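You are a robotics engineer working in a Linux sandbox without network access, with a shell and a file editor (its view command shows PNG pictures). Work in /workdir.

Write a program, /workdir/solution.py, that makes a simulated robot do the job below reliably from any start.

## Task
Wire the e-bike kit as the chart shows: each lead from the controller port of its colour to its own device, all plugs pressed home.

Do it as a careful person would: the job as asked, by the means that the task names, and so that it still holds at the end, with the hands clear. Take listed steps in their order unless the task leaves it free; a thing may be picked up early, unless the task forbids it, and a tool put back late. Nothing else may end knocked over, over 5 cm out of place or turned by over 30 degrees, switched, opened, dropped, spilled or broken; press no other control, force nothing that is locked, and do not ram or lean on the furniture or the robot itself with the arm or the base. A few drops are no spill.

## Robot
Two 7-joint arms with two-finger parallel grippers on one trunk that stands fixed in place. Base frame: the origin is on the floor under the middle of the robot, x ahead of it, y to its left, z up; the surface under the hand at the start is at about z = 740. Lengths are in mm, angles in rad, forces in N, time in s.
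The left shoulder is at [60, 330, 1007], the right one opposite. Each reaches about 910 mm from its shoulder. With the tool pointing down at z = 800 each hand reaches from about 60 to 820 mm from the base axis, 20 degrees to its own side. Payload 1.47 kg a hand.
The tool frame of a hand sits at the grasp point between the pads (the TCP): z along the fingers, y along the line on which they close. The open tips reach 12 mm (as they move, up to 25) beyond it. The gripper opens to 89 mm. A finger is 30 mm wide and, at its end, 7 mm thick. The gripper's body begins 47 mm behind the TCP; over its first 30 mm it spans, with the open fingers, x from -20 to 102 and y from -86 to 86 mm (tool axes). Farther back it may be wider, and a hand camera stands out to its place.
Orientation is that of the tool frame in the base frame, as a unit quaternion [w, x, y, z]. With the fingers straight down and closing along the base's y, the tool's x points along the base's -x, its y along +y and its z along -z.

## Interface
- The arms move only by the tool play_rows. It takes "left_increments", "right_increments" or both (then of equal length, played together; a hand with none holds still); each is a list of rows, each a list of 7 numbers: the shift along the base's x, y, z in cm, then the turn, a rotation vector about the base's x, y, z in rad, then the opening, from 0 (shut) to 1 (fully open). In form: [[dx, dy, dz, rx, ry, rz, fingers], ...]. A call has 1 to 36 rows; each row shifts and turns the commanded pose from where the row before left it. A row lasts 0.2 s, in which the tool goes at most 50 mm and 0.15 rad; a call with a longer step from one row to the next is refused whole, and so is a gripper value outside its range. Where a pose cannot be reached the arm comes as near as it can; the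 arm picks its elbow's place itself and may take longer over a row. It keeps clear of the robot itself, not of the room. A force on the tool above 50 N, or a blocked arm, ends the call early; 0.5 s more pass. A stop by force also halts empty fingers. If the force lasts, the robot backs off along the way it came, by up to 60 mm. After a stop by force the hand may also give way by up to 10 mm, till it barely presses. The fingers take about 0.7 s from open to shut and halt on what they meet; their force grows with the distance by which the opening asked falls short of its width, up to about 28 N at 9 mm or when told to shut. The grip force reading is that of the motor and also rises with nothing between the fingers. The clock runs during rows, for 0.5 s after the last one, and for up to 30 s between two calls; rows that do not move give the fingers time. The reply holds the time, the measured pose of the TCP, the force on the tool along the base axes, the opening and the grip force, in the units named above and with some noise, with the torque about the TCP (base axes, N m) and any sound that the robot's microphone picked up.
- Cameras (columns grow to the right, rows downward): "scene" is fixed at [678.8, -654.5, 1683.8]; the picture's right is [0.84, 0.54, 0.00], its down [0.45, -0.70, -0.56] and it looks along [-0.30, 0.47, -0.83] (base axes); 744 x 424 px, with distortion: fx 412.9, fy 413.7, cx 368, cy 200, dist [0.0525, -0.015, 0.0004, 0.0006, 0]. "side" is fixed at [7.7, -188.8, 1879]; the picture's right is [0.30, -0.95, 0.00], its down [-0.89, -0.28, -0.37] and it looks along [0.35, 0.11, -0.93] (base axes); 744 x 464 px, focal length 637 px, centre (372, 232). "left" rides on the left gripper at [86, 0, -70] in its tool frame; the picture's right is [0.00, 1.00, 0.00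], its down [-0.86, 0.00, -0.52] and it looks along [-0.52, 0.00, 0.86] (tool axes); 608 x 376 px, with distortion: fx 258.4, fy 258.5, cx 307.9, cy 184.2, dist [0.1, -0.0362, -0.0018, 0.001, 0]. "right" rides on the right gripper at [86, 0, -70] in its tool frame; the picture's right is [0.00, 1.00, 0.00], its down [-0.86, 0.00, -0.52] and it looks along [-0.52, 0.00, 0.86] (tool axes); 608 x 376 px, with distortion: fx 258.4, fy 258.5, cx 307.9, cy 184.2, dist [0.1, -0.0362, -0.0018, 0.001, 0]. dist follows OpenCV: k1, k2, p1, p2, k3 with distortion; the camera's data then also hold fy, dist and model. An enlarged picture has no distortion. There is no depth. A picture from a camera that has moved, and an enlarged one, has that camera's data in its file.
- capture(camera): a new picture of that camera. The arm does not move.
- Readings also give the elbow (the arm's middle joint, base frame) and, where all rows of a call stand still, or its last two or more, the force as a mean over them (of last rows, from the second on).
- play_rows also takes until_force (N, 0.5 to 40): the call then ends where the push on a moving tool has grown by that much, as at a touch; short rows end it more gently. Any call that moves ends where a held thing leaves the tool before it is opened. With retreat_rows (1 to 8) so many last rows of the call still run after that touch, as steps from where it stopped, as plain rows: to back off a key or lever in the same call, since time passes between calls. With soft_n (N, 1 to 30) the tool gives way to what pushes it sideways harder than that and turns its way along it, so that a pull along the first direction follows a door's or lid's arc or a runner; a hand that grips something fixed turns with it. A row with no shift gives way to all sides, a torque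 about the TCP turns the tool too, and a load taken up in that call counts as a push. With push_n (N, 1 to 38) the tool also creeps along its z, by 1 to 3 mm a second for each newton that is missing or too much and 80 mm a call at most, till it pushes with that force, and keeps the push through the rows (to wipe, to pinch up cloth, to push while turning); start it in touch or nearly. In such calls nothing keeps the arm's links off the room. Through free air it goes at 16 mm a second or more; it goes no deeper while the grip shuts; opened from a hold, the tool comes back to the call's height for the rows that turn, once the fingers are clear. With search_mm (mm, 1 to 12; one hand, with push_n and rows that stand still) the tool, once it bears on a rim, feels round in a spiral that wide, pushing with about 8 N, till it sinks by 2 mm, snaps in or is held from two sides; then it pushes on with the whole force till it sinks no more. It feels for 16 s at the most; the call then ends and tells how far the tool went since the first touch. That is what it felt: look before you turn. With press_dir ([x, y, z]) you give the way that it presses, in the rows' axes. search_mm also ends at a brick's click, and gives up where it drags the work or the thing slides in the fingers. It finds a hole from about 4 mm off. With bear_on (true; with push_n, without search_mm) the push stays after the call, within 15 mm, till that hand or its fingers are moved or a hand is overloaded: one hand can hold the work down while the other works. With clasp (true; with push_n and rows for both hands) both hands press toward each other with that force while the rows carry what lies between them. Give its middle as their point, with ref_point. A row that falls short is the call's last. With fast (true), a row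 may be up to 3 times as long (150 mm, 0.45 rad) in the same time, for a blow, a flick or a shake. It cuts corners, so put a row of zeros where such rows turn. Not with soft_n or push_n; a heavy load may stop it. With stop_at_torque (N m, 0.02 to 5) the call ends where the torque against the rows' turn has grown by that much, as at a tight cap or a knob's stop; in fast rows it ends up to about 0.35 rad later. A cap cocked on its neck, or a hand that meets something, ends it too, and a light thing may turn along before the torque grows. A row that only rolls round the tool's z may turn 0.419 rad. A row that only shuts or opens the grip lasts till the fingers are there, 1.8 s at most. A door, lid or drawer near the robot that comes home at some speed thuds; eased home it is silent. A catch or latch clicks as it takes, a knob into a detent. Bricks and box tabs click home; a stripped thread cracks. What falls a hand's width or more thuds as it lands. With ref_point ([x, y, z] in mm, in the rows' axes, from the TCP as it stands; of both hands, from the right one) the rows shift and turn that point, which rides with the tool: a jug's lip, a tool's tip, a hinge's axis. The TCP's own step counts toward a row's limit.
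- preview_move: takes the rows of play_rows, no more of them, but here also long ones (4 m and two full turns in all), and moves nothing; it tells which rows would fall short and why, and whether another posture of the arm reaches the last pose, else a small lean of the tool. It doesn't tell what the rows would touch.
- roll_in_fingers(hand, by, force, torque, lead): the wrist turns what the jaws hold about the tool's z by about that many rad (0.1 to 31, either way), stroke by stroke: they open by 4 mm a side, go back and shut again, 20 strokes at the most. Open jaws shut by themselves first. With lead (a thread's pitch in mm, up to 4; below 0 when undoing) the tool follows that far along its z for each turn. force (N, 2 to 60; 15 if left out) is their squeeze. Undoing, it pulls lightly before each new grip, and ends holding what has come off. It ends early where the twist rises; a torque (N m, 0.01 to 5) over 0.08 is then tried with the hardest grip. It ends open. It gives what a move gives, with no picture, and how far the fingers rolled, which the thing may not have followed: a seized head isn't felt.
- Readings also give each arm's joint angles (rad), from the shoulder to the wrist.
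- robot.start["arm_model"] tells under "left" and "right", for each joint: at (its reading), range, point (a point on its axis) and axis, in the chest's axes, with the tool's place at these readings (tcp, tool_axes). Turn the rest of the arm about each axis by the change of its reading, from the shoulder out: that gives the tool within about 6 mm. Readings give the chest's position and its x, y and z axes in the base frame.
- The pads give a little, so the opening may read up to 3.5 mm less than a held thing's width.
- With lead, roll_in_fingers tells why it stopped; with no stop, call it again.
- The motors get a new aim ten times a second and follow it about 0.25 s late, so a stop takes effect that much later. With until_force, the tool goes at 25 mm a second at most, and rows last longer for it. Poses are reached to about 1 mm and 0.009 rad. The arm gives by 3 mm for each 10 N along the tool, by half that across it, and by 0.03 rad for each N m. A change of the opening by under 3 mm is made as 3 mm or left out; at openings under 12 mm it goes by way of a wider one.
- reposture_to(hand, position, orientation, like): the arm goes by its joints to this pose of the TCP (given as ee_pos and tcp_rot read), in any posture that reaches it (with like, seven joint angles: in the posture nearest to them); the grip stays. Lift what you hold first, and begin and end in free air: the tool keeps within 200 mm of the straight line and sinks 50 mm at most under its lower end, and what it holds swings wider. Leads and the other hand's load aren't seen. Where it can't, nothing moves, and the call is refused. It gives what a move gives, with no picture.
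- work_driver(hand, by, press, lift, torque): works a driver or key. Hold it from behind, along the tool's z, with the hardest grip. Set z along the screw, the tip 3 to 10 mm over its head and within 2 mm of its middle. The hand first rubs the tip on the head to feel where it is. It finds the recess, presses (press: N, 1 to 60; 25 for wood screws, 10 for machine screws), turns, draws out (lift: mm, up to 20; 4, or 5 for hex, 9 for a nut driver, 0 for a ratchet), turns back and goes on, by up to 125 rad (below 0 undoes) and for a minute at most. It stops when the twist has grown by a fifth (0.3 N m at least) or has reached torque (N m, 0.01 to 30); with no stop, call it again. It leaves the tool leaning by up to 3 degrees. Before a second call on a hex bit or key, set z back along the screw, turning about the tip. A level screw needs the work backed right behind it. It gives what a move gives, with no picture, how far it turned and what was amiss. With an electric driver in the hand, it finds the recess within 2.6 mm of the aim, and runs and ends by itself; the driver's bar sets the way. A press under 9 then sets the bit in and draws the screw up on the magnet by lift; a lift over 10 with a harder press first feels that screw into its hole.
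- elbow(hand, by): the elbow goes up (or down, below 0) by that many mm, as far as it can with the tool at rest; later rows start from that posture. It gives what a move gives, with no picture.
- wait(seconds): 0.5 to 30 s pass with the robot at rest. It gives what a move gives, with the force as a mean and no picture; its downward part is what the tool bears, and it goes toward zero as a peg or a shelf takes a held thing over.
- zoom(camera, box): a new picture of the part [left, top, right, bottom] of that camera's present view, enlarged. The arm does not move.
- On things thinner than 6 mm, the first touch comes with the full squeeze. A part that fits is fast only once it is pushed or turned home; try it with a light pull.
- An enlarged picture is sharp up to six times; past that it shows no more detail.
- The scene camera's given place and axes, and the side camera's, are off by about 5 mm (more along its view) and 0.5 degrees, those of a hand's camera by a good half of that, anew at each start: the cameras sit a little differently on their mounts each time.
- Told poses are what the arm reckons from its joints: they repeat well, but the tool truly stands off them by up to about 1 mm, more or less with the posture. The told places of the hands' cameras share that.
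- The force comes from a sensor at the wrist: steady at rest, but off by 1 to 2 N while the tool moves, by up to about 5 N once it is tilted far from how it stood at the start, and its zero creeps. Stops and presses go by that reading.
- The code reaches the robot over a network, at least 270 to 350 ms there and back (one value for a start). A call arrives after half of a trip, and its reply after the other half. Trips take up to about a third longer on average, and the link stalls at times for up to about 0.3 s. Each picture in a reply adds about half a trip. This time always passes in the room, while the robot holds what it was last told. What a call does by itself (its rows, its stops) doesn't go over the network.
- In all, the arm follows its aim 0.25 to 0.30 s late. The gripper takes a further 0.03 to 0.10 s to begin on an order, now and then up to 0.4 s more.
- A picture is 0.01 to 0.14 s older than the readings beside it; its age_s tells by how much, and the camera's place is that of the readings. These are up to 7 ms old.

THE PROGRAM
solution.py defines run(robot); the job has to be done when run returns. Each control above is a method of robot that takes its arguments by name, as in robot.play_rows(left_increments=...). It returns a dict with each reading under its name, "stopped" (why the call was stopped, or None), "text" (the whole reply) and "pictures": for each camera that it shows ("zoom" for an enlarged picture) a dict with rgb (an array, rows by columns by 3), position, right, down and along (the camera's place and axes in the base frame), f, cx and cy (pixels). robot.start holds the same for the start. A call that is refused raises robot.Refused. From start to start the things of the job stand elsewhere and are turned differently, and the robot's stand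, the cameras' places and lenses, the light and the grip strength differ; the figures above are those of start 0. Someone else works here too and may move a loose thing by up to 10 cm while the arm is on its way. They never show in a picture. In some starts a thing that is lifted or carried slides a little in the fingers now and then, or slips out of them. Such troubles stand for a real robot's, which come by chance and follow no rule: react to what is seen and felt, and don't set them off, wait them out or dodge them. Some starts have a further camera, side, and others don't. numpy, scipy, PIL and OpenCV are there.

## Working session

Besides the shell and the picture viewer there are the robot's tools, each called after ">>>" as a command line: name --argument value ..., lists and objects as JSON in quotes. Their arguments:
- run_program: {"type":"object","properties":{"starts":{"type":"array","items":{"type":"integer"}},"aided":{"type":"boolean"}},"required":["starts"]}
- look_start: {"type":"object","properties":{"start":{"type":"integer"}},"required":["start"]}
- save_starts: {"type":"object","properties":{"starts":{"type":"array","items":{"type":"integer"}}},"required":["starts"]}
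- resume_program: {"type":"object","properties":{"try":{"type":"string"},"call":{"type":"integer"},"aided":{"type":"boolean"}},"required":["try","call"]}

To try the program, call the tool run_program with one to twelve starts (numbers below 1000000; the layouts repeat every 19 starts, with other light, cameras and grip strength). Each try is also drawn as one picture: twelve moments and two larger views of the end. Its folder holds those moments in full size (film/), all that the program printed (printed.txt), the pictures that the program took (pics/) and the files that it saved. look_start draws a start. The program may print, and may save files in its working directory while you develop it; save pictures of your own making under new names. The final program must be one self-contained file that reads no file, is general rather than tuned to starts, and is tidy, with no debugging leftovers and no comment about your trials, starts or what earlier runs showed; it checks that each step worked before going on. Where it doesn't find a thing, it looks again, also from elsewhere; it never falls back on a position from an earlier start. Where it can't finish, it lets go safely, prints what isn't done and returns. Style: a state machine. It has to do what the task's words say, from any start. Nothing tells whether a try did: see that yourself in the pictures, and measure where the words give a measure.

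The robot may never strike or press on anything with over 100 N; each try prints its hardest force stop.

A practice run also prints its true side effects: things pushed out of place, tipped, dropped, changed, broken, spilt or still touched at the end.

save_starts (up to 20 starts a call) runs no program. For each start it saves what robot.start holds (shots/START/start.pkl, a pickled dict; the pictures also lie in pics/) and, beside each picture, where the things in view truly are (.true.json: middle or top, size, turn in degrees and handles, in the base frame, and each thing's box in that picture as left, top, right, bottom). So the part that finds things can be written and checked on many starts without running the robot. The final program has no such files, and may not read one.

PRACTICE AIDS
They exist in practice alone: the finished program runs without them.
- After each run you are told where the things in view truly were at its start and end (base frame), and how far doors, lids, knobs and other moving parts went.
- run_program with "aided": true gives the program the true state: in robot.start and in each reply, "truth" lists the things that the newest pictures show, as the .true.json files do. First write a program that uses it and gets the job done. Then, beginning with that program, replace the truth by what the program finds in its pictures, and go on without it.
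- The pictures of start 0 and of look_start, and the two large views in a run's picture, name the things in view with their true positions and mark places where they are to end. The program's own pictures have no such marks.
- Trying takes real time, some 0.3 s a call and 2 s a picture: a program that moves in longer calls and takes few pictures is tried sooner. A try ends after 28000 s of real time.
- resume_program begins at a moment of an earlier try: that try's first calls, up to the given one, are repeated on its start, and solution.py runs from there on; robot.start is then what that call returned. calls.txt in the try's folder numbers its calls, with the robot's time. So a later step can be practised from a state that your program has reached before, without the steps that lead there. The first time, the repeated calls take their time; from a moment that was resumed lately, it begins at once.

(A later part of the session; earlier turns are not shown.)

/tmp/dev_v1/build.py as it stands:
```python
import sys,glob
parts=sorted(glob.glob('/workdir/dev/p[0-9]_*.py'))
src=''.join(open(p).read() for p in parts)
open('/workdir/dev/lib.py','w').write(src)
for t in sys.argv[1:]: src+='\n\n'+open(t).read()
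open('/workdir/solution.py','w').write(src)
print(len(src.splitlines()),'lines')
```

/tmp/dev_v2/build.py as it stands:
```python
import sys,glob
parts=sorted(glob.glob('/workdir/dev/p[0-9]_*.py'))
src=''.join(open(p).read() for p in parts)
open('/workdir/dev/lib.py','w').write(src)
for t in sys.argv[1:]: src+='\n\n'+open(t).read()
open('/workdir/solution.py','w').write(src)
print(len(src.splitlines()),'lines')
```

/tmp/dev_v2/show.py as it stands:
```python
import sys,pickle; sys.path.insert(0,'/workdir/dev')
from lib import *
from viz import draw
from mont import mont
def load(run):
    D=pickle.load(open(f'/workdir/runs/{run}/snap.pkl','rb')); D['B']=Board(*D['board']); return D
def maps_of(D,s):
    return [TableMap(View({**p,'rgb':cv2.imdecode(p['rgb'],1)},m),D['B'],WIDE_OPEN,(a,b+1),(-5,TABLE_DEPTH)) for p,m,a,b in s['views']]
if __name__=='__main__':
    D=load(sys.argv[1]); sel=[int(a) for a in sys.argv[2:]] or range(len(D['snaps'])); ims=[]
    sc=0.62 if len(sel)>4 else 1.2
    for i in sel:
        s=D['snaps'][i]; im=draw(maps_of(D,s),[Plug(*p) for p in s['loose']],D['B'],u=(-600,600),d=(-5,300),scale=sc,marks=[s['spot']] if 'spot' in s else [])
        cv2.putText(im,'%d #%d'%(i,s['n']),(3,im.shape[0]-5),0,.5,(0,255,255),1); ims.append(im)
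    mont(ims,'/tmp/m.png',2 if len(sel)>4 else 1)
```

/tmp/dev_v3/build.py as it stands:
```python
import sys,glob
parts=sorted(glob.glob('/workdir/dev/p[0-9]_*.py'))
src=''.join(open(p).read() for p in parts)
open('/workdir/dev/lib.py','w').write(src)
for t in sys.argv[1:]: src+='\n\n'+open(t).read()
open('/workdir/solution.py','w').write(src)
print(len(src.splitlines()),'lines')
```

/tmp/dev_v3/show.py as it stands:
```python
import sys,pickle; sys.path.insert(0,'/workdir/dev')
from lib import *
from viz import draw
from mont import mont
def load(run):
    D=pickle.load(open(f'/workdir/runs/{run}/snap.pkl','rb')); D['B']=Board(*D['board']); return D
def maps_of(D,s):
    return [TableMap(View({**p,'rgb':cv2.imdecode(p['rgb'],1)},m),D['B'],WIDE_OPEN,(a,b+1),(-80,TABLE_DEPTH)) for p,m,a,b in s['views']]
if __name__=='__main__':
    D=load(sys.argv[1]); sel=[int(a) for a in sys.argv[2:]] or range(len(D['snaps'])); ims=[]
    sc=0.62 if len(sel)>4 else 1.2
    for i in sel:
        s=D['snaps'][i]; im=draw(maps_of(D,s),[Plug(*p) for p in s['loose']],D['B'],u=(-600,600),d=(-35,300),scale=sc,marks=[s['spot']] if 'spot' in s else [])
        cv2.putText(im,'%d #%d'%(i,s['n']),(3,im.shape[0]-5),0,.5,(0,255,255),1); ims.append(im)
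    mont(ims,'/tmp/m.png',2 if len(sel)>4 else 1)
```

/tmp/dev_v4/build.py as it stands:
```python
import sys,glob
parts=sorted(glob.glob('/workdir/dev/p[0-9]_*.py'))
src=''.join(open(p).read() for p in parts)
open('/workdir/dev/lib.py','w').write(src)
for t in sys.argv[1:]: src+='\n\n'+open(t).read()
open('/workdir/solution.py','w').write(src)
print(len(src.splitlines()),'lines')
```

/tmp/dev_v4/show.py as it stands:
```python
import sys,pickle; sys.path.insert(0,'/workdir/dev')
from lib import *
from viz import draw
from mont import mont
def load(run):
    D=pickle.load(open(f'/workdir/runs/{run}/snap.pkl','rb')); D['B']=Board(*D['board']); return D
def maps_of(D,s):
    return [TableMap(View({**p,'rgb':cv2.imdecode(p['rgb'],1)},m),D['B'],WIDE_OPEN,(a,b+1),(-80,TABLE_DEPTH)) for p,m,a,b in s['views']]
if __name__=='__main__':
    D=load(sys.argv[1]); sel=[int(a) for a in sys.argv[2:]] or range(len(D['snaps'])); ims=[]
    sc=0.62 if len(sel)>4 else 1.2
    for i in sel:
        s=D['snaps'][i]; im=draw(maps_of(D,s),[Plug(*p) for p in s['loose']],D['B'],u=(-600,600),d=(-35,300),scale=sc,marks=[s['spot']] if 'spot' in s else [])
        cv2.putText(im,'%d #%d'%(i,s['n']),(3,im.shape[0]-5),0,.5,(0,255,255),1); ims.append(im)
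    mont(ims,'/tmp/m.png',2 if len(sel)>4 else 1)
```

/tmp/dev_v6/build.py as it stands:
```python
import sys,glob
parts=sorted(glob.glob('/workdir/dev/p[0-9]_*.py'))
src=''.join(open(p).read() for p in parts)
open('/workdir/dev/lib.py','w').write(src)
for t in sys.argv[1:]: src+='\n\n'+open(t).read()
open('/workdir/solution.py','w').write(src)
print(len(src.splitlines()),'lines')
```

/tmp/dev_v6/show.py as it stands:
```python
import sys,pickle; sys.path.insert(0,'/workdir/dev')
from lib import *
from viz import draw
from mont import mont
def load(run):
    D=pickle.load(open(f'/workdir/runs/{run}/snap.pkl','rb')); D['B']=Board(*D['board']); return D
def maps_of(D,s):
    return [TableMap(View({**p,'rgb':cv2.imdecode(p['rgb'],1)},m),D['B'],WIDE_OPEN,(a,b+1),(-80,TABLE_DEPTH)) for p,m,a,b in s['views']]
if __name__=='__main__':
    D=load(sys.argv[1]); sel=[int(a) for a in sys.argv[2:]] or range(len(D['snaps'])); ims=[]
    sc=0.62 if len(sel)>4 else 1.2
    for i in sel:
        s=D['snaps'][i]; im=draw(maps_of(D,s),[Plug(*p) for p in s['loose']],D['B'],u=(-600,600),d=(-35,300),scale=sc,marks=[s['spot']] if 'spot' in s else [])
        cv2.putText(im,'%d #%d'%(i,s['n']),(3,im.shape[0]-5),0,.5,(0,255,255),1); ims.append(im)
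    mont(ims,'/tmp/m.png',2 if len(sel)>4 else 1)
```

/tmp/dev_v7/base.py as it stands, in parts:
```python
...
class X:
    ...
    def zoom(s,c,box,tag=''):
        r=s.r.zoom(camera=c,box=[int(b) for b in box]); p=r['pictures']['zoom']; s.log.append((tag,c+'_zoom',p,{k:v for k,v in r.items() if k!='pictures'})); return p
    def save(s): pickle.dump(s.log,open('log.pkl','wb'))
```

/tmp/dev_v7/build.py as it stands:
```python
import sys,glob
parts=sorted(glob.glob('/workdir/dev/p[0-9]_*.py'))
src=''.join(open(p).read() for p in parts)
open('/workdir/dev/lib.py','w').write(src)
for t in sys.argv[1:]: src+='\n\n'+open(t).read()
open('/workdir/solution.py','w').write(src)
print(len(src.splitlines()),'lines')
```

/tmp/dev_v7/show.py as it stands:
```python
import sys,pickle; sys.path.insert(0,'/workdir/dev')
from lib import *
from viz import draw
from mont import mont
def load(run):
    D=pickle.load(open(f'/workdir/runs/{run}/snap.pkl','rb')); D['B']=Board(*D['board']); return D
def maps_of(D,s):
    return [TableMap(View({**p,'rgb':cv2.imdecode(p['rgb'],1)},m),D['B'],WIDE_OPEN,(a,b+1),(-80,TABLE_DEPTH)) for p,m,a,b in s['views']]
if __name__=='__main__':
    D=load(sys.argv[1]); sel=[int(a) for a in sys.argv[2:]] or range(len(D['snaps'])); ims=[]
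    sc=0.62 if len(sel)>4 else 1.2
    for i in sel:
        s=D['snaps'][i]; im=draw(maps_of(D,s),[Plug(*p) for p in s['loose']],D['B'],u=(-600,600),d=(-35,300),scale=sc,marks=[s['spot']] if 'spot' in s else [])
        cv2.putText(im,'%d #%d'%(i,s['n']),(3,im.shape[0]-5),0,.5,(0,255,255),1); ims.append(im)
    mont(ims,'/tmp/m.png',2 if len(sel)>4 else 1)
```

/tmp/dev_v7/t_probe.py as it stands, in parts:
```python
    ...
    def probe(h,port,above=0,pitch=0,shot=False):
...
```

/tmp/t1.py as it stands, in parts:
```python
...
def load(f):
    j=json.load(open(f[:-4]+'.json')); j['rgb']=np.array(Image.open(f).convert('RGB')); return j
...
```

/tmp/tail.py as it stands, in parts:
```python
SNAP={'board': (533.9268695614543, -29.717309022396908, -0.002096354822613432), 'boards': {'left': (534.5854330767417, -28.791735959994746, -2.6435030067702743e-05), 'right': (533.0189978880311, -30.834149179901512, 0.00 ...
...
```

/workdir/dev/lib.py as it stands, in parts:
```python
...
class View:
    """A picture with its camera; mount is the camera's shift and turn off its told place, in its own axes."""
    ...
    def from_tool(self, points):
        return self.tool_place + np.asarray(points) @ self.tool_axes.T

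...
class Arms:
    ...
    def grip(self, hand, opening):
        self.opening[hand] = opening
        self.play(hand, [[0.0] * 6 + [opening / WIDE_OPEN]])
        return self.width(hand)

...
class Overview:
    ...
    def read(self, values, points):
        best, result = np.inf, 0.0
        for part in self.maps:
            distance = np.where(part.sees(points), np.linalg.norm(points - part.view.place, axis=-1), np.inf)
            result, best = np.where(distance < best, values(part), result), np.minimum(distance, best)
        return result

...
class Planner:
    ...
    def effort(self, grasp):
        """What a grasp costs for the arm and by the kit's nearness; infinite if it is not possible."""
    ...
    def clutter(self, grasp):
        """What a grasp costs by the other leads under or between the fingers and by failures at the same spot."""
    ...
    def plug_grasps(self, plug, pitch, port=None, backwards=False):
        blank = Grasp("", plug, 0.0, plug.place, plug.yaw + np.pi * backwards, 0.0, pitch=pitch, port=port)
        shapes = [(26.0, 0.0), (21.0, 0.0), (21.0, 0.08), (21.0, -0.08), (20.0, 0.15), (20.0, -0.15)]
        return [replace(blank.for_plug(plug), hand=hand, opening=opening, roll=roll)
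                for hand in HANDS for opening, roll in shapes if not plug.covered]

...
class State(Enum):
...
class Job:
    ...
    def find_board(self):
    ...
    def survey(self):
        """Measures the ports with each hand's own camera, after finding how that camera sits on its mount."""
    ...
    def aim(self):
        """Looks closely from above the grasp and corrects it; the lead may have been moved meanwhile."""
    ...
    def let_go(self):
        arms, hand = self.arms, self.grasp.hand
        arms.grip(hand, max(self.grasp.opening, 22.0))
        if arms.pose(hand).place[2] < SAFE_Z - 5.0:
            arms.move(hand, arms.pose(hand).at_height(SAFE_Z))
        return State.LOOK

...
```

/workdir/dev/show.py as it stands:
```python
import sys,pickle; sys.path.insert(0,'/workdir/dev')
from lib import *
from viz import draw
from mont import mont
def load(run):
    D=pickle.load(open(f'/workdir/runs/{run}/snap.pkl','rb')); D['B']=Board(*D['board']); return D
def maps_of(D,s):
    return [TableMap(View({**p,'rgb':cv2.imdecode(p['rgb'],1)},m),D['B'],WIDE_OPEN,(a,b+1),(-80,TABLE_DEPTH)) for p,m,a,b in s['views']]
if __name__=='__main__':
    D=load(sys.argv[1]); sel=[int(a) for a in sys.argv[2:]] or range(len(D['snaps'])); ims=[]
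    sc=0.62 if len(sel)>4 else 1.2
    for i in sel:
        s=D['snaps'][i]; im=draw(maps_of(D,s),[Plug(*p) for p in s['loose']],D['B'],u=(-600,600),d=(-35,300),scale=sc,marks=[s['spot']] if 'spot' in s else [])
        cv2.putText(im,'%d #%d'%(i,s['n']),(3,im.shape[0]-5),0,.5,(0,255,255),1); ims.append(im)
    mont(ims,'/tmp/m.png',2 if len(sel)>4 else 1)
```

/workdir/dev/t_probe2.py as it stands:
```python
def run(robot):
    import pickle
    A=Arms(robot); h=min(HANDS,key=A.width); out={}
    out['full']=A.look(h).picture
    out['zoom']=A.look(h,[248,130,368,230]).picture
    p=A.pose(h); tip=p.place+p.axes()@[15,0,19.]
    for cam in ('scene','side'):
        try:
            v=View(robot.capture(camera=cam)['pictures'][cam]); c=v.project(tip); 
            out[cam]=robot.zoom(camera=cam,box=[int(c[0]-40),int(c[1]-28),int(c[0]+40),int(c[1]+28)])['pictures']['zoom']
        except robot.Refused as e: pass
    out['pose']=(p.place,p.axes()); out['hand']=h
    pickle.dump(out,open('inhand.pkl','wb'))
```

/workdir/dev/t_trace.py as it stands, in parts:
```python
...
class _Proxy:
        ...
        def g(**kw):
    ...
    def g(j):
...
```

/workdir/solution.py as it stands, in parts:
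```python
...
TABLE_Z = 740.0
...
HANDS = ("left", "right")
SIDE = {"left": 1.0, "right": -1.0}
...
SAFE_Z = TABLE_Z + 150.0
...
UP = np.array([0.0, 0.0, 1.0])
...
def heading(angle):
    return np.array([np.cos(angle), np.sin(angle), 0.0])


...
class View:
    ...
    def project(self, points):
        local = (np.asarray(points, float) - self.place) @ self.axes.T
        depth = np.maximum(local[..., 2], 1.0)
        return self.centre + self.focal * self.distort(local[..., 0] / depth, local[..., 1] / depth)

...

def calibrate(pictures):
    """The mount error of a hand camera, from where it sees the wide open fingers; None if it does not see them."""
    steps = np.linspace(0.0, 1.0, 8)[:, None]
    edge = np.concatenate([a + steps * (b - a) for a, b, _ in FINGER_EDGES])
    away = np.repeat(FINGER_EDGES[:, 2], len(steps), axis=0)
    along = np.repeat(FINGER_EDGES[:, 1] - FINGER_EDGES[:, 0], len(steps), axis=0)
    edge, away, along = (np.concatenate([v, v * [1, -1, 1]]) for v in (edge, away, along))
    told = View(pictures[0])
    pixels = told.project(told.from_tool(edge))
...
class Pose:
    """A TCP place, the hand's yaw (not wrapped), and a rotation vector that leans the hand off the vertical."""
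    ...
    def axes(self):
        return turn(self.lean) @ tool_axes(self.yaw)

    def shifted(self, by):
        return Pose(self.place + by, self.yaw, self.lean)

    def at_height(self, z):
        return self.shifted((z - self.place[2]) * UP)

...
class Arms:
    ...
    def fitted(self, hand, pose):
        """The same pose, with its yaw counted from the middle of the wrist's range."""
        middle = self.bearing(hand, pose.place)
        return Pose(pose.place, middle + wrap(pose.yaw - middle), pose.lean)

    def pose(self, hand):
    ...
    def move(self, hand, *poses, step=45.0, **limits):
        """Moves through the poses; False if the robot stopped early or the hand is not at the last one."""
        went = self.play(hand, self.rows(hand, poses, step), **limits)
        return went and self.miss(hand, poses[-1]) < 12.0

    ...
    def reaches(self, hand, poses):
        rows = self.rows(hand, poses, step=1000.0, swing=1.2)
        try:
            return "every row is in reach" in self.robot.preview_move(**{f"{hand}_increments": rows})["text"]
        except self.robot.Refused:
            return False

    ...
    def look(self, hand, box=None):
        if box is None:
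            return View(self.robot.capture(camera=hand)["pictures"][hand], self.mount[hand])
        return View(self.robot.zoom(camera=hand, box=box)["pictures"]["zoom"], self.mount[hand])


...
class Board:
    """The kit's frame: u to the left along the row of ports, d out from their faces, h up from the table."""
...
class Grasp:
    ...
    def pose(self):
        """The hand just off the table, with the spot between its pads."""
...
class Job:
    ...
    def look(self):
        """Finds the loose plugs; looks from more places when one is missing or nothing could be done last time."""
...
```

```bash
cd /workdir; grep -n "boards" runs/030_start3806/trace.txt | cut -c1-500; sed -n 101,186p runs/030_start3806/trace.txt | cut -c1-120; grep -n "held" runs/030_start3806/trace.txt | head -8
```

```text
17:   boards {'left': Board(x=np.float64(533.5288471347765), y=np.float64(-29.581089437701394), yaw=np.float64(-0.0010358669511510911)), 'right': Board(x=np.float64(533.1811311541506), y=np.float64(-29.44510864983141), yaw=np.float64(0.0006113575610964903))} {'left': array([ 2.2, -1.9,  0.1, -0. , -0. ,  0. ]), 'right': array([-1.4,  1. ,  5.6,  0. ,  0. , -0. ])}
   GRASP left white port=headlamp cable=0 spot=(306,103,7.0) yaw=81 open=21 roll=0.00 pitch=-0.08 lane=85 like=0.91
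== AIM #76
     #77 t176 l n13 uf=None -> (305,102,149.7) F[0.1, 0.2, 0.1] w20.7 j7 1.60  
     #78 zoom left 
   GRASP left white port=headlamp cable=0 spot=(304,102,7.0) yaw=83 open=21 roll=0.00 pitch=-0.08 lane=85 like=0.97
== TAKE #78
     #79 t178 l n1 uf=None -> (303,103,150.0) F[-0.2, 0.0, 0.2] w20.7 j7 1.64  
     #80 t183 l n3 uf=6.0 -> (301,103,45.3) F[-0.1, 0.0, 0.1] w20.7 j7 1.80  
     #81 t184 l n4 uf=3.0 -> (302,102,32.5) F[-0.2, -0.1, 0.3] w20.7 j7 1.82  
     #82 t187 l n11 uf=3.0 -> (302,103,27.0) F[-0.1, 0.1, 0.9] w20.7 j7 1.83  STOP stopped in row 9 (left hand): the for
     #83 t188 l n1 uf=None -> (302,103,27.0) F[-0.2, 0.0, 0.7] w20.7 j7 1.83  
     #84 t189 l n1 uf=None -> (302,103,27.0) F[-0.1, 0.1, 0.2] w14.1 j7 1.83  
   held [ 5.6 -0.  20.5]
== CARRY #84
     #85 t200 l n18 uf=6.0 -> (195,39,56.1) F[0.2, -0.1, -0.3] w14.1 j7 0.52  
== PUSH #85
     #86 t201 l n1 uf=8.0 -> (196,38,56.2) F[0.0, 0.1, -0.1] w14.1 j7 0.52  
     #87 t202 l n1 uf=None -> (195,33,56.1) F[0.0, -0.1, -0.1] w14.1 j7 0.52  
     #88 t203 l n1 uf=None -> (195,31,56.0) F[0.0, 0.0, 0.0] w14.1 j7 0.52  
     #89 t204 l n1 uf=None -> (195,30,56.1) F[-0.4, 0.0, 0.1] w14.1 j7 0.52  
     #90 t205 l n1 uf=None -> (195,29,56.2) F[-5.3, 0.9, 2.8] w14.1 j7 0.52  
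     #91 t206 l n1 uf=None -> (195,28,57.1) F[-5.8, -0.4, 2.4] w14.1 j7 0.51  
     #92 t207 l n1 uf=None -> (195,28,57.3) F[-6.3, -0.3, 0.4] w14.1 j7 0.51  
     #93 t208 l n1 uf=None -> (195,28,57.3) F[-11.0, 0.6, 2.5] w14.1 j7 0.51  
     #94 t209 l n1 uf=None -> (195,28,57.0) F[-3.3, 1.1, 1.5] w14.1 j7 0.52  
     #95 t210 l n2 uf=None -> (195,36,56.0) F[0.1, 0.3, 0.0] w14.1 j7 0.53  
     #96 t211 l n1 uf=8.0 -> (194,38,59.2) F[0.0, 0.1, 0.0] w14.1 j7 0.52  
     #97 t212 l n1 uf=None -> (194,34,59.6) F[-0.2, 0.2, -0.3] w14.1 j7 0.52  
     #98 t213 l n1 uf=None -> (194,32,59.4) F[0.0, 0.0, 0.0] w14.1 j7 0.52  
     #99 t214 l n1 uf=None -> (195,31,59.1) F[0.1, 0.0, -0.1] w14.1 j7 0.51  
     #100 t215 l n1 uf=None -> (195,30,57.8) F[-1.7, 0.0, -3.2] w14.1 j7 0.51  
     #101 t216 l n1 uf=None -> (195,29,57.6) F[-4.7, 0.7, -0.9] w14.1 j7 0.51  
     #102 t217 l n1 uf=None -> (195,28,57.6) F[-7.0, 0.5, -0.4] w14.1 j7 0.52  
     #103 t218 l n1 uf=None -> (195,28,57.7) F[-12.4, 1.7, 2.6] w14.1 j7 0.52  
     #104 t220 l n1 uf=None -> (195,28,57.5) F[-3.4, -0.1, -0.5] w14.1 j7 0.52  
     #105 t221 l n3 uf=None -> (195,36,59.7) F[0.0, -0.2, -0.3] w14.1 j7 0.52  
     #106 t222 l n2 uf=8.0 -> (195,39,52.3) F[0.0, 0.2, -0.1] w14.1 j7 0.53  
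     #107 t223 l n1 uf=None -> (195,35,52.3) F[0.0, 0.2, -0.2] w14.1 j7 0.52  
     #108 t224 l n1 uf=None -> (195,33,52.5) F[-0.2, 0.0, 0.0] w14.1 j7 0.52  
     #109 t225 l n1 uf=None -> (195,31,52.0) F[-0.9, 0.2, 0.0] w14.1 j7 0.52  
     #110 t226 l n1 uf=None -> (195,31,51.4) F[-4.5, 0.4, 0.8] w14.1 j7 0.52  
     #111 t227 l n1 uf=None -> (195,31,51.5) F[-6.4, 0.2, 0.2] w14.1 j7 0.52  
     #112 t228 l n1 uf=None -> (195,30,51.0) F[-10.1, 0.5, 1.4] w14.1 j7 0.52  
     #113 t229 l n1 uf=None -> (195,30,51.2) F[-11.0, 0.2, -0.3] w14.1 j7 0.51  
     #114 t230 l n1 uf=None -> (195,30,51.3) F[-15.6, 0.9, 1.9] w14.1 j7 0.51  
     #115 t231 l n1 uf=None -> (195,30,50.7) F[-3.2, -0.6, -0.3] w14.1 j7 0.52  
     #116 t233 l n2 uf=None -> (195,36,53.6) F[0.0, 0.2, -0.1] w14.1 j7 0.54  
     #117 t234 l n1 uf=8.0 -> (198,39,56.1) F[0.0, 0.1, -0.1] w14.1 j7 0.52  
     #118 t235 l n1 uf=None -> (198,35,56.0) F[-0.4, 0.4, -0.1] w14.1 j7 0.52  
     #119 t236 l n1 uf=None -> (198,32,55.8) F[-0.3, -0.2, -0.3] w14.1 j7 0.52  
     #120 t237 l n1 uf=None -> (199,31,55.6) F[-0.1, 0.1, -0.2] w14.1 j7 0.51  
     #121 t238 l n1 uf=None -> (198,30,55.0) F[-4.6, 0.5, 0.3] w14.1 j7 0.50  
     #122 t239 l n1 uf=None -> (198,30,55.1) F[-7.9, 0.8, 1.9] w14.1 j7 0.50  
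     #123 t240 l n1 uf=None -> (198,30,55.3) F[-11.3, 1.1, 2.5] w14.1 j7 0.49  
     #124 t241 l n1 uf=None -> (198,30,54.9) F[-5.0, 1.0, 1.7] w14.1 j7 0.50  
     #125 t242 l n2 uf=None -> (198,36,56.2) F[0.1, 0.1, -0.1] w14.1 j7 0.52  
     #126 t243 l n2 uf=8.0 -> (192,38,55.8) F[-0.3, 0.3, -0.2] w14.1 j7 0.53  
     #127 t244 l n1 uf=None -> (192,35,55.7) F[-0.3, -0.1, -0.1] w14.1 j7 0.53  
     #128 t245 l n1 uf=None -> (192,32,55.8) F[0.0, 0.1, 0.0] w14.1 j7 0.53  
     #129 t246 l n1 uf=None -> (192,31,55.8) F[-0.2, 0.0, -0.2] w14.1 j7 0.53  
     #130 t247 l n1 uf=None -> (192,31,55.5) F[-3.9, 0.3, 0.1] w14.1 j7 0.53  
     #131 t248 l n1 uf=None -> (192,31,55.6) F[-7.9, 0.2, 2.1] w14.1 j7 0.52  
     #132 t249 l n1 uf=None -> (192,30,55.9) F[-11.0, 0.5, 2.0] w14.1 j7 0.52  
     #133 t250 l n1 uf=None -> (192,30,56.0) F[-12.5, 1.3, 1.3] w14.1 j7 0.52  
     #134 t252 l n1 uf=None -> (193,30,56.6) F[-1.7, 1.5, 0.1] w14.1 j7 0.53  
     #135 t253 l n2 uf=None -> (191,37,56.1) F[0.2, 0.1, -0.3] w14.1 j7 0.53  
     #136 t254 l n2 uf=8.0 -> (195,39,61.8) F[-0.5, 0.1, -0.1] w14.1 j7 0.51  
     #137 t255 l n1 uf=None -> (195,35,61.7) F[0.0, 0.0, -0.1] w14.1 j7 0.51  
     #138 t256 l n1 uf=None -> (194,32,61.7) F[0.1, -0.3, -0.1] w14.1 j7 0.51  
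     #139 t257 l n1 uf=None -> (195,31,61.3) F[-1.3, 0.3, 0.3] w14.1 j7 0.51  
     #140 t258 l n1 uf=None -> (195,31,61.1) F[-4.4, -0.2, 1.6] w14.1 j7 0.51  
     #141 t259 l n1 uf=None -> (195,31,61.4) F[-7.9, 0.1, 2.3] w14.1 j7 0.50  
     #142 t260 l n1 uf=None -> (195,30,61.6) F[-11.6, 0.6, 2.4] w14.1 j7 0.50  
     #143 t261 l n1 uf=None -> (195,31,61.1) F[-2.6, -0.4, 0.0] w14.1 j7 0.50  
     #144 t262 l n2 uf=None -> (195,36,61.6) F[0.1, 0.0, 0.1] w14.1 j7 0.52  
     #145 t264 l n3 uf=8.0 -> (194,38,50.3) F[-0.1, 0.4, 0.0] w14.1 j7 0.53  
     #146 t265 l n1 uf=None -> (194,34,50.6) F[0.0, 0.0, 0.0] w14.1 j7 0.52  
     #147 t266 l n1 uf=None -> (194,32,50.5) F[-0.3, 0.1, -0.1] w14.1 j7 0.53  
     #148 t267 l n1 uf=None -> (195,31,49.8) F[-1.3, 0.0, 0.2] w14.1 j7 0.52  
     #149 t268 l n1 uf=None -> (195,31,49.9) F[-4.5, 0.5, 0.1] w14.1 j7 0.52  
     #150 t269 l n1 uf=None -> (194,30,49.7) F[-8.4, 1.2, 2.1] w14.1 j7 0.52  
     #151 t270 l n1 uf=None -> (194,30,50.0) F[-11.6, 0.9, 2.6] w14.1 j7 0.52  
     #152 t271 l n1 uf=None -> (194,31,49.7) F[-2.9, -0.2, 0.2] w14.1 j7 0.52  
     #153 t272 l n2 uf=None -> (196,37,49.9) F[0.1, 0.1, -0.1] w14.1 j7 0.52  
   PUSHED LAY_DOWN calls 68 grip 25.6
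   TROUBLE push -> LAY_DOWN 
40:   held [ 6.1 -0.  20.8]
84:   held [ 5.7 -0.  23. ]
113:   held [ 5.6 -0.  20.5]
214:   held [ 6.2 -0.  19.4]
323:   held [ 5.5 -0.  20.2]
424:   held [ 5.6  0.  19.9]
520:   held [ 5.9 -0.  18.5]
565:   held [ 4.9  0.  21.8]
```

```bash
cd /workdir; cat > dev/tries.py <<'E'
import re,glob,sys,numpy as np
def pushes(f):
    L=open(f).read().split('\n'); out=[]; cur=None; g=None; held=None
    for l in L:
        if 'GRASP' in l: g=l
        elif l.startswith('   held'): held=[float(x) for x in l.split('[')[1].strip(']').split()]
        elif l.startswith('== PUSH'): cur=dict(run=f.split('/')[-2],g=g,held=held,tries=[],call=int(l.split('#')[1]),port=re.search(r'port=(.*?) cable',g).group(1),hand=g.split()[1])
        elif cur is not None and 'PUSHED' in l: cur['ok']='LET_GO' in l; out.append(cur); cur=None
        elif cur is not None and '->' in l and 'F[' in l:
            p=[float(x) for x in re.search(r'-> \((.*?)\)',l).group(1).split(',')]; F=[float(x) for x in re.search(r'F\[(.*?)\]',l).group(1).split(',')]
            if 'uf=8' in l: cur['tries'].append([])
            cur['tries'][-1].append((p,F,'snap' in l))
    return out
def line(t): return ' '.join('%.0f/%.0f%s'%(p[1],-F[0],'*'*s) for p,F,s in t if -F[0]>1.5 or s)+'  u%.0f z%.1f>%.1f'%(t[0][0][0],t[0][0][2],t[-3][0][2])
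if __name__=='__main__':
  for a in sys.argv[2:]:
    for f in sorted(glob.glob('/workdir/runs/%s*/trace.txt'%a)):
        for P in pushes(f):
            if sys.argv[1] in (P['port'],'all') or (sys.argv[1]=='bad' and len(P['tries'])>1):
                print(P['run'],'#%d'%P['call'],P['port'],P['hand'][0],'held',P['held'][0],P['held'][2],'ok' if P['ok'] else 'FAIL',len(P['tries']),'|',line(P['tries'][0]))
                if sys.argv[1]=='bad':
                    for t in P['tries'][1:3]: print(' '*50,'|',line(t))
E
python3 dev/tries.py headlamp 030 027
```

```text
030_start3803 #105 headlamp l held 6.0 20.9 ok 1 | 30/3 29/5 29/7 28/8 27/11 27/13 26/16 22/9* 22/14 22/18 22/3  u195 z56.3>56.8
030_start3804 #180 headlamp l held 5.9 20.9 ok 1 | 31/2 30/5 29/7 28/10 28/12 27/13 23/10* 23/14 23/18 23/4  u195 z56.6>56.1
030_start3806 #85 headlamp l held 5.6 20.5 FAIL 7 | 29/5 28/6 28/6 28/11 28/3  u196 z56.2>57.3
030_start3806 #174 headlamp l held 6.2 19.4 FAIL 7 | 30/5 30/7 29/8 28/12 29/3  u196 z55.1>57.4
030_start3806 #271 headlamp l held 5.5 20.2 FAIL 7 | 29/2 29/7 28/8 28/13 28/3  u195 z55.5>58.4
030_start3806 #360 headlamp l held 5.6 19.9 FAIL 7 | 31/4 31/5 31/10 31/13 31/3  u196 z55.5>55.0
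030_start3806 #724 headlamp l held 6.1 19.9 FAIL 6 | 31/2 31/5 31/9 31/12 31/5  u195 z56.1>56.2
030_start3806 #831 headlamp l held 5.9 20.2 FAIL 7 | 32/4 32/7 32/11 32/12 32/3  u195 z55.5>55.2
030_start3807 #64 headlamp l held 5.3 22.6 ok 1 | 29/2 28/4 28/6 26/8 26/10 25/13 24/15 20/11* 20/16 21/4  u196 z58.2>58.2
030_start3808 #293 headlamp l held 6.5 20.5 ok 1 | 32/2 31/4 30/7 29/7 28/10 28/12 24/9* 23/11 23/14 23/18 23/2  u194 z55.5>56.3
030_start3812 #64 headlamp l held 5.3 20.6 ok 1 | 29/3 28/6 27/7 27/8 26/11 25/14 21/10* 21/12 21/16 21/3  u195 z56.6>56.1
030_start3813 #538 headlamp l held 6.0 20.9 ok 1 | 30/2 29/4 28/6 27/9 27/10 26/13 23/7* 22/11 22/16 22/2  u195 z56.9>56.4
030_start3814 #64 headlamp l held 5.3 20.9 ok 1 | 31/3 29/4 28/5 27/7 26/10 26/12 26/13 25/16 21/12* 21/17 21/3  u195 z56.6>56.4
030_start3815 #166 headlamp l held 5.9 20.3 ok 1 | 31/3 29/5 29/8 28/9 27/11 26/15 22/9* 22/14 22/18 22/6  u196 z56.8>56.0
030_start3816 #280 headlamp l held 5.7 21.2 ok 1 | 31/2 30/4 28/6 27/7 27/9 26/12 26/13 22/9* 21/14 21/17 22/2  u196 z56.8>56.9
030_start3818 #83 headlamp l held 5.9 20.6 ok 1 | 30/3 29/5 28/8 27/9 26/12 26/13 25/16 21/11* 21/15 21/19 21/3  u195 z56.3>57.2
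027_start1900 #82 headlamp l held 6.2 23.3 ok 1 | 32/3 31/4 30/8 29/8 28/10 28/11 27/15 23/10* 23/17 24/3  u195 z59.0>59.2
027_start1901 #64 headlamp l held 5.9 20.9 ok 1 | 31/3 31/4 30/6 29/7 28/10 27/12 27/14 23/9* 22/13 23/2  u194 z56.0>56.5
027_start1902 #103 headlamp l held 6.7 21.2 ok 1 | 30/2 29/5 29/7 27/9 27/10 26/13 25/15 22/10* 22/12 22/2  u195 z55.8>57.1
027_start1905 #56 headlamp r held 5.5 22.6 ok 1 | 30/3 29/3 28/7 27/9 27/11 26/13 23/9* 21/11 22/3  u194 z58.0>58.2
027_start1906 #172 headlamp l held 5.8 20.5 ok 1 | 31/2 29/5 29/6 29/8 27/10 26/12 26/14 26/16 22/12* 22/16 22/5  u196 z56.1>56.3
027_start1907 #64 headlamp l held 6.2 22.5 ok 1 | 30/2 29/4 28/5 27/7 26/9 26/11 25/14 22/9* 21/13 21/5  u194 z58.7>58.2
027_start1908 #148 headlamp r held 5.5 23.8 ok 1 | 29/2 28/4 27/6 26/7 25/10 25/12 24/11 24/15 20/11* 19/15 20/3  u195 z58.5>59.7
027_start1909 #72 headlamp l held 6.3 20.4 ok 1 | 28/3 28/5 27/7 26/8 25/11 24/13 24/15 20/10* 20/15 20/5  u195 z55.7>56.1
027_start1910 #83 headlamp l held 5.9 21.1 ok 1 | 31/3 30/4 30/7 28/7 28/10 27/13 27/15 26/16 22/12* 22/16 23/5  u195 z57.2>56.7
027_start1911 #126 headlamp l held 6.1 20.9 ok 1 | 30/3 29/5 28/7 27/9 26/11 25/15 22/9* 21/12 22/2  u195 z56.5>55.9
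027_start1912 #64 headlamp l held 6.2 20.4 ok 1 | 28/4 27/6 26/8 25/10 25/12 24/14 20/9* 20/12 20/4  u195 z55.5>55.8
027_start1914 #63 headlamp l held 5.8 20.5 ok 1 | 31/3 30/5 29/6 28/8 27/11 27/12 26/15 22/10* 22/14 22/5  u196 z55.8>55.7
```

```bash
cd /workdir; python3 - <<'E'
import sys; sys.path.insert(0,'dev')
from tries import *
for f in sorted(glob.glob('/workdir/runs/0[23]*/trace.txt')):
    if f.split('/')[-2][:3] not in ('020','023','027','030'): continue
    for P in pushes(f):
        if len(P['tries'])>1 or not P['ok']:
            # per try: offset -> deepest d, z moved
            T=P['tries']; u0,z0=T[0][0][0][0],T[0][0][0][2]
            def s(t):
                k=int(np.argmax([-F[0] for p,F,_ in t])); p=t[k][0]
                return '%+.0f%+.0f:%.0f%s'%(p[0]-u0,p[2]-z0,p[1],'*'*any(x[2] for x in t))
            print(P['run'][:3],P['run'][9:],'#%d'%P['call'],P['port'],P['hand'][0],P['held'][2],'ok' if P['ok'] else 'FAIL','|',' '.join(s(t) for t in T))
E
python3 dev/show.py 030_start3806 3 4 5
```

```text
020 22 #161 green l 23.1 FAIL | +0+1:24 +1+1:24 +0-3:26 +1+1:24 -3-0:26 -1+6:26 -1-6:26
020 26 #283 purple r 22.6 ok | +0-0:29 +0+2:29 -1-3:19*
020 29 #365 yellow r 19.5 FAIL | +0+1:29 +0+2:29 -1-4:31 +2+0:31 -3-0:31 +0+5:32 +0-6:31
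020 33 #597 yellow l 19.7 ok | +3-0:29 +3+1:28 +3+2:28 +3-1:28 -2-1:19*
020 34 #294 display l 19.6 FAIL | +1+3:23 +1+2:24 -1-4:26 +1+2:23 -3+0:26 +0+5:26 +0-7:26
023 102 #307 purple r 22.0 ok | +1-0:32 +1+2:32 +1-4:27*
023 108 #88 green r 22.1 ok | +1-0:29 +0+3:28 +1-3:15*
023 110 #72 throttle r 19.4 FAIL | +1+1:25 +1+2:25 +0-2:28 +1+2:19
023 111 #389 yellow r 22.5 FAIL | +0+1:15
023 111 #571 green l 22.4 FAIL | -1+0:15
023 113 #245 green l 19.5 FAIL | +0+0:14
023 98 #153 green l 23.2 FAIL | +0+1:23 +0+4:24 +0-4:27 +3-0:28 -2+0:28 +0+5:24 +0-6:26
023 99 #86 yellow r 22.2 FAIL | +0+1:22 +0+3:24 -1-4:27 +2-0:27 -4-1:27 +0+4:25 -1-7:27
023 99 #208 yellow r 22.1 FAIL | +1+1:22 +1+1:24 +1-4:26 +1+2:22
027 1907 #284 purple r 22.0 ok | -1+0:31 -1+3:31 -1-5:25*
027 1914 #222 throttle r 18.9 FAIL | +2+2:25 +1+2:25 +0-3:27 +2+2:25 -2+0:27 +0+6:27 +0-5:27
030 3803 #171 green l 22.5 FAIL | +0-0:15
030 3804 #85 yellow r 21.2 FAIL | +1+0:15
030 3806 #85 headlamp l 20.5 FAIL | -1+1:28 -1+2:28 -1-5:30 +2-1:30 -4-0:30 -1+5:30 -2-6:30
030 3806 #174 headlamp l 19.4 FAIL | -1+2:28 -1+2:29 -2-5:31 +2+0:31 -4+0:31 -1+5:24 -1-7:27
030 3806 #271 headlamp l 20.2 FAIL | +0+3:28 -1+3:28 +0-4:30 +3-0:30 -2+1:30 +0+4:28 -1-7:29
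030 3806 #360 headlamp l 19.9 FAIL | -1-0:31 -1+5:29 -1-3:31 +1-1:31 -5-1:31 -1+5:30 -1-7:31
030 3806 #724 headlamp l 19.9 FAIL | -1+0:31 +0+7:23 -1-4:25 +3-1:25 -4-1:25 +0+8:16
030 3806 #831 headlamp l 20.2 FAIL | +0-0:32 +0+5:31 +0-3:32 +3-0:32 -3-0:32 +0+6:30 +0-6:32
030 3807 #291 purple r 22.5 ok | +0+0:31 +1+3:30 +0-3:21*
030 3812 #340 yellow r 22.5 FAIL | +1-0:14
030 3813 #84 green r 22.1 FAIL | +0+0:31 +1+4:30 +1-4:27 +3+0:31 -2+0:30 +1+6:30 +1-5:28
030 3814 #225 throttle r 18.8 FAIL | +1+1:26 +1+1:27 +0-4:30 +1+1:27 -3-1:30 +0+5:30 +0-7:29
030 3816 #377 display l 22.1 ok | +0-0:31 -1+3:30 -1-4:21*
```

View /tmp/m.png

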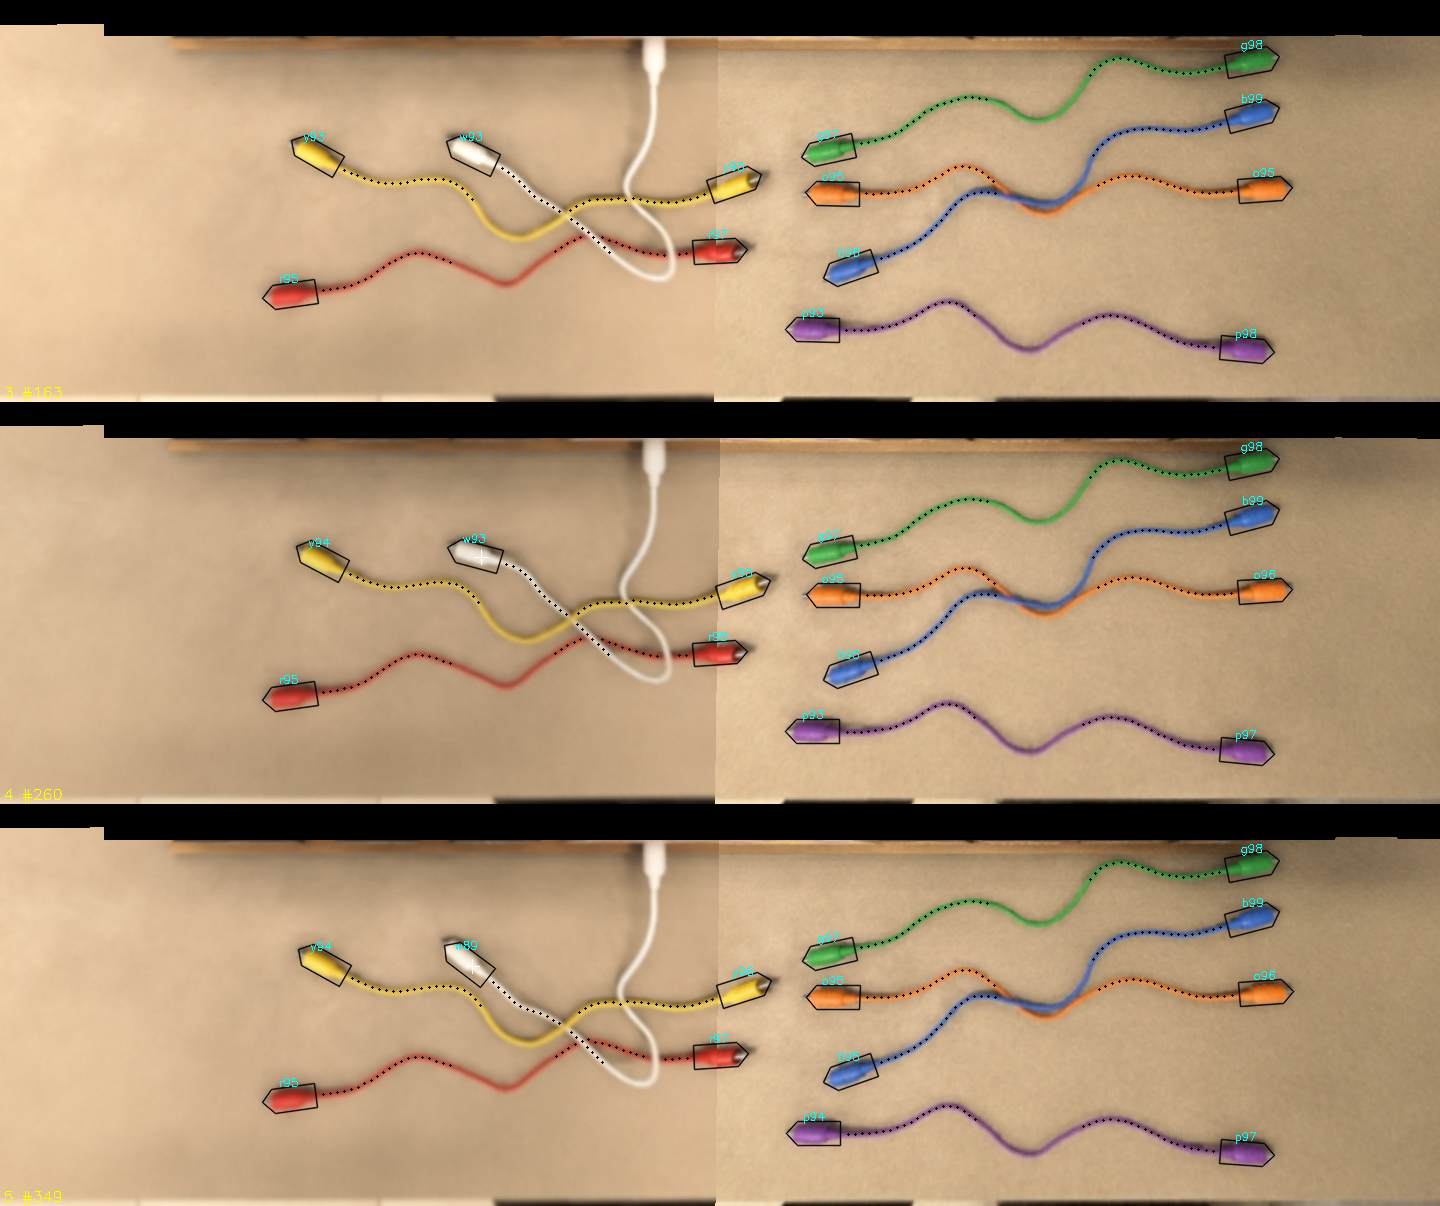

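```bash
cd /workdir
cat > dev/probe.sh <<'E'
#!/bin/bash
# probe.sh RUN tail.py : build solution.py with SNAP of that run
python3 - "$1" "$2" <<'P'
import pickle,sys
s=pickle.load(open('/workdir/runs/%s/snap.pkl'%sys.argv[1],'rb'))
S=dict(board=tuple(map(float,s['board'])),boards={h:tuple(map(float,b)) for h,b in s['boards'].items()},mount={h:[float(x) for x in m] for h,m in s['mount'].items()})
open('/tmp/tail.py','w').write('SNAP=%r\n'%S+open(sys.argv[2]).read())
P
python3 /workdir/dev/build.py /tmp/tail.py
E
chmod +x dev/probe.sh
cat > dev/t_probe4.py <<'E'
import pickle
def run(robot):
    s=SNAP; j=Job(robot); j.board=Board(*s['board']); A=j.arms; A.mount={h:np.array(m) for h,m in s['mount'].items()}
    h=min(HANDS,key=A.width); A.opening[h]=0.; p=A.pose(h); out={}
    A.move(h,p.shifted(26*UP),p.shifted(26*UP-60*heading(j.board.yaw))); p=A.pose(h)
    r=robot.capture(camera=h); out['full']=r['pictures'][h]
    T=[t for t in r['truth'] if 'plug' in t['name'] and np.linalg.norm(t['centre']-p.place)<40] if isinstance(r['truth'],list) else r['truth']
    print(T,[( (t['centre']-p.place)@p.axes()).round(1) for t in T],p.lean.round(3))
    out['zoom']=robot.zoom(camera=h,box=[257,140,359,203])['pictures']['zoom']
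    o=HANDS[1-HANDS.index(h)]; sg=SIDE[o]
    q=Pose(p.place+[0,sg*150,0],sg*np.pi/2).at_height(TABLE_Z+110)
    q=Pose(q.place,q.yaw,-0.7*heading(q.yaw+np.pi/2)*-1)
    q=A.fitted(o,q)
    if A.reaches(o,[q.at_height(SAFE_Z+30),q]) and A.move(o,q.at_height(SAFE_Z+30),q,until_force=5.):
        v=A.look(o); c=v.project(p.place-15*UP); out['side']=v.picture
        try: out['sidezoom']=robot.zoom(camera=o,box=[int(c[0]-80),int(c[1]-50),int(c[0]+80),int(c[1]+50)])['pictures']['zoom']
        except robot.Refused as e: print(e)
    pickle.dump(out,open('inhand.pkl','wb'))
E
dev/probe.sh 030_start3806 dev/t_probe4.py
```

```text
1532 lines
```

>>> resume_program --try "030_start3806" --call 174 --aided true

```text
start 3806: the program ran to its end; ended at 356 s after 7 calls; force stops 0; side effects: eb white lead b is still touched; picture: runs/031_start3806/film.png
truly, at the start (base frame, mm): red lead middle [346.0, 150.0, 743.0]; red plug middle [357.0, -31.0, 747.0], turned -175.0 degrees; red plug middle [321.0, 331.0, 747.0], turned 6.0 degrees; green lead middle [487.0, -296.0, 743.0]; green plug middle [442.0, -119.0, 747.0], turned 12.0 degrees; green plug middle [517.0, -475.0, 747.0], turned -169.0 degrees; white lead middle [483.0, 206.0, 744.0]; white plug middle [493.0, 24.0, 747.0], turned -175.0 degrees; white plug middle [459.0, 386.0, 747.0], turned -4.0 degrees; purple lead middle [292.0, -289.0, 743.0]; purple plug middle [293.0, -107.0, 747.0], turned -2.0 degrees; purple plug middle [276.0, -470.0, 747.0], turned 177.0 degrees; orange lead middle [409.0, -303.0, 743.0]; orange plug middle [406.0, -121.0, 747.0], turned -1.0 degrees; orange plug middle [409.0, -486.0, 747.0], turned -174.0 degrees; yellow lead middle [449.0, 275.0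, 743.0]
truly, at the end (base frame, mm): red lead middle [346.0, 150.0, 743.0]; red plug middle [357.0, -31.0, 747.0], turned -175.0 degrees; red plug middle [321.0, 331.0, 747.0], turned 6.0 degrees; green lead middle [487.0, -296.0, 743.0]; green plug middle [442.0, -119.0, 747.0], turned 12.0 degrees; white lead middle [398.0, 101.0, 766.0]; white plug middle [522.0, 42.0, 776.0], turned 94.0 degrees; white plug middle [446.0, 166.0, 805.0], turned 99.0 degrees; purple lead middle [292.0, -289.0, 743.0]; purple plug middle [293.0, -107.0, 747.0], turned -2.0 degrees; purple plug middle [276.0, -470.0, 747.0], turned 177.0 degrees; orange lead middle [409.0, -303.0, 743.0]; orange plug middle [406.0, -121.0, 747.0], turned -1.0 degrees; orange plug middle [409.0, -486.0, 747.0], turned -174.0 degrees; yellow lead middle [397.0, 136.0, 747.0]; yellow plug middle [415.0, -42.0, 747.0], turned 17.0 degrees
[{'name': 'white plug', 'centre': [446.0, 166.0, 805.0], 'size': [14.0, 14.0, 46.0], 'yaw': 99.0, 'tilt': 74, 'foot_top_z': [790.0, 821.0]}] [array([10.5,  0.1, 16.2])] [ 0.002 -0.082  0.   ]
```

```bash
cd /workdir; python3 - <<'E'
import pickle
from PIL import Image
o=pickle.load(open('/workdir/runs/031_start3806/inhand.pkl','rb'))
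im=Image.new('RGB',(1216,756))
for i,k in enumerate(['full','zoom','side','sidezoom']):
    if k in o: im.paste(Image.fromarray(o[k]['rgb']),(608*(i%2),378*(i//2)))
im.save('/tmp/m.png')
E
```

```text
(no output)
```

View /tmp/m.png

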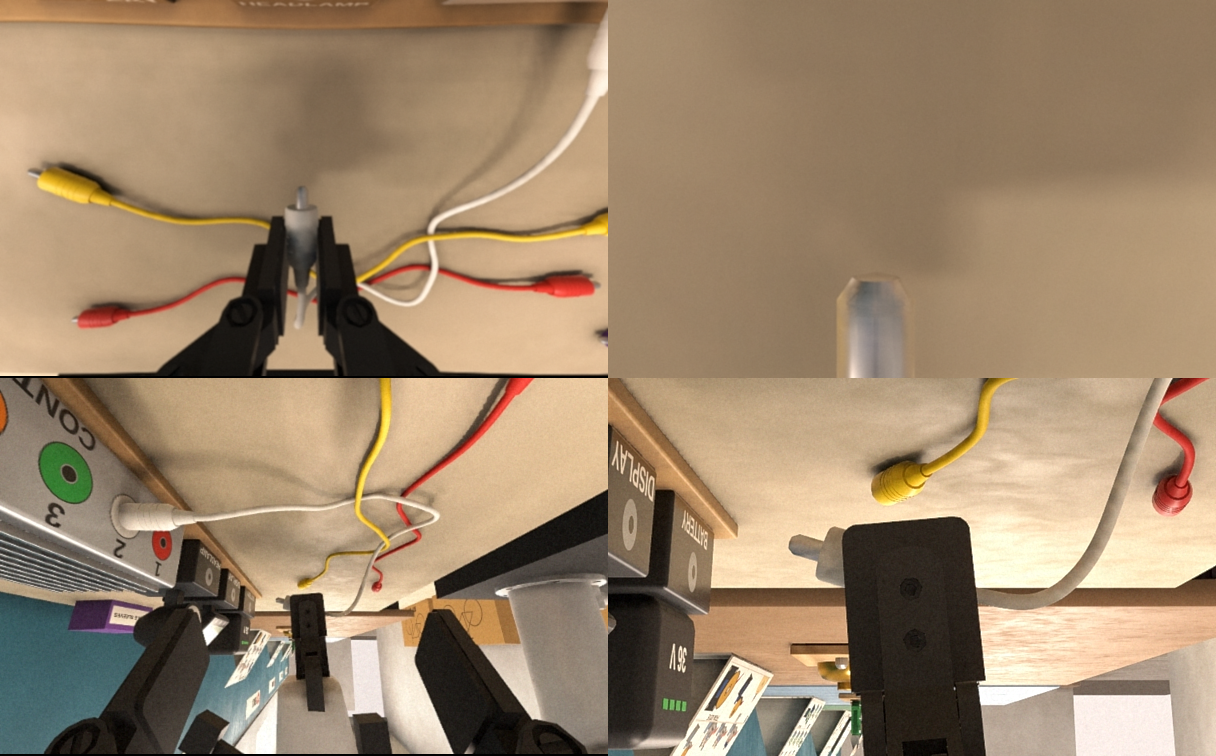

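```bash
cd /workdir
cat > dev/t_hold.py <<'E'
import pickle,traceback
def run(robot):
    j=Job(robot); A=j.arms; out=[]; rng=np.random.default_rng(int(robot.start['left_ee_pos'][1]*10)%1000+int(robot.start['pictures']['left']['rgb'].sum()%1000))
    try:
        j.find_board(); j.survey(); P=j.planner
        for rnd in range(3):
            j.look(); plugs=[p for ps in P.loose.values() for p in ps]; rng.shuffle(plugs); used=set()
            for plug in plugs:
                if plug.colour in used or A.reply['clock']>620: continue
                pitch=rng.uniform(-.4,.4) if rng.random()<.8 else 0.
                gs=[g for g in P.plug_grasps(plug,pitch) if g.roll==0 and P.effort(g)<np.inf and P.clutter(g)<2]
                if not gs: continue
                j.grasp=min(gs,key=P.effort); h=j.grasp.hand
                if j.aim() is not State.TAKE: continue
                used.add(plug.colour); g=j.grasp
                g=replace(g,spot=g.spot+rng.uniform(-3,3)*heading(g.yaw)); pose=A.fitted(h,g.pose()).shifted(UP*(3.3 if rng.random()<.3 else 0.))
                A.move(h,pose.at_height(SAFE_Z),pose.shifted(15*UP)); A.move(h,pose,until_force=4.); w=A.grip(h,0.); p0=A.pose(h)
                if 12<w<15.6:
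                    A.move(h,p0.shifted(55*UP),p0.shifted(55*UP)); p=A.pose(h)
                    v=View(robot.start['pictures'][h],A.mount[h]); px=v.project(v.from_tool([[42,-14,32],[42,14,32],[-24,-14,2],[-24,14,2]]))
                    r=robot.zoom(camera=h,box=[int(x) for x in (*px.min(0),*px.max(0))])
                    pic=dict(r['pictures']['zoom']); pic['rgb']=cv2.imencode('.png',pic['rgb'])[1]
                    T=[t for t in r['truth'] if plug.colour in t['name']]
                    out.append(dict(pic=pic,mount=A.mount[h],colour=plug.colour,hand=h,pitch=pitch,held=(g.plug.place-p0.place)@p0.axes(),place=p.place,axes=p.axes(),truth=T,width=w))
                    A.move(h,p0.shifted(1*UP))
                j.let_go()
    except Exception: print(traceback.format_exc()[-500:])
    pickle.dump(out,open('holds.pkl','wb')); print(len(out),'samples')
E
python3 dev/build.py dev/t_hold.py
```

```text
1541 lines
```

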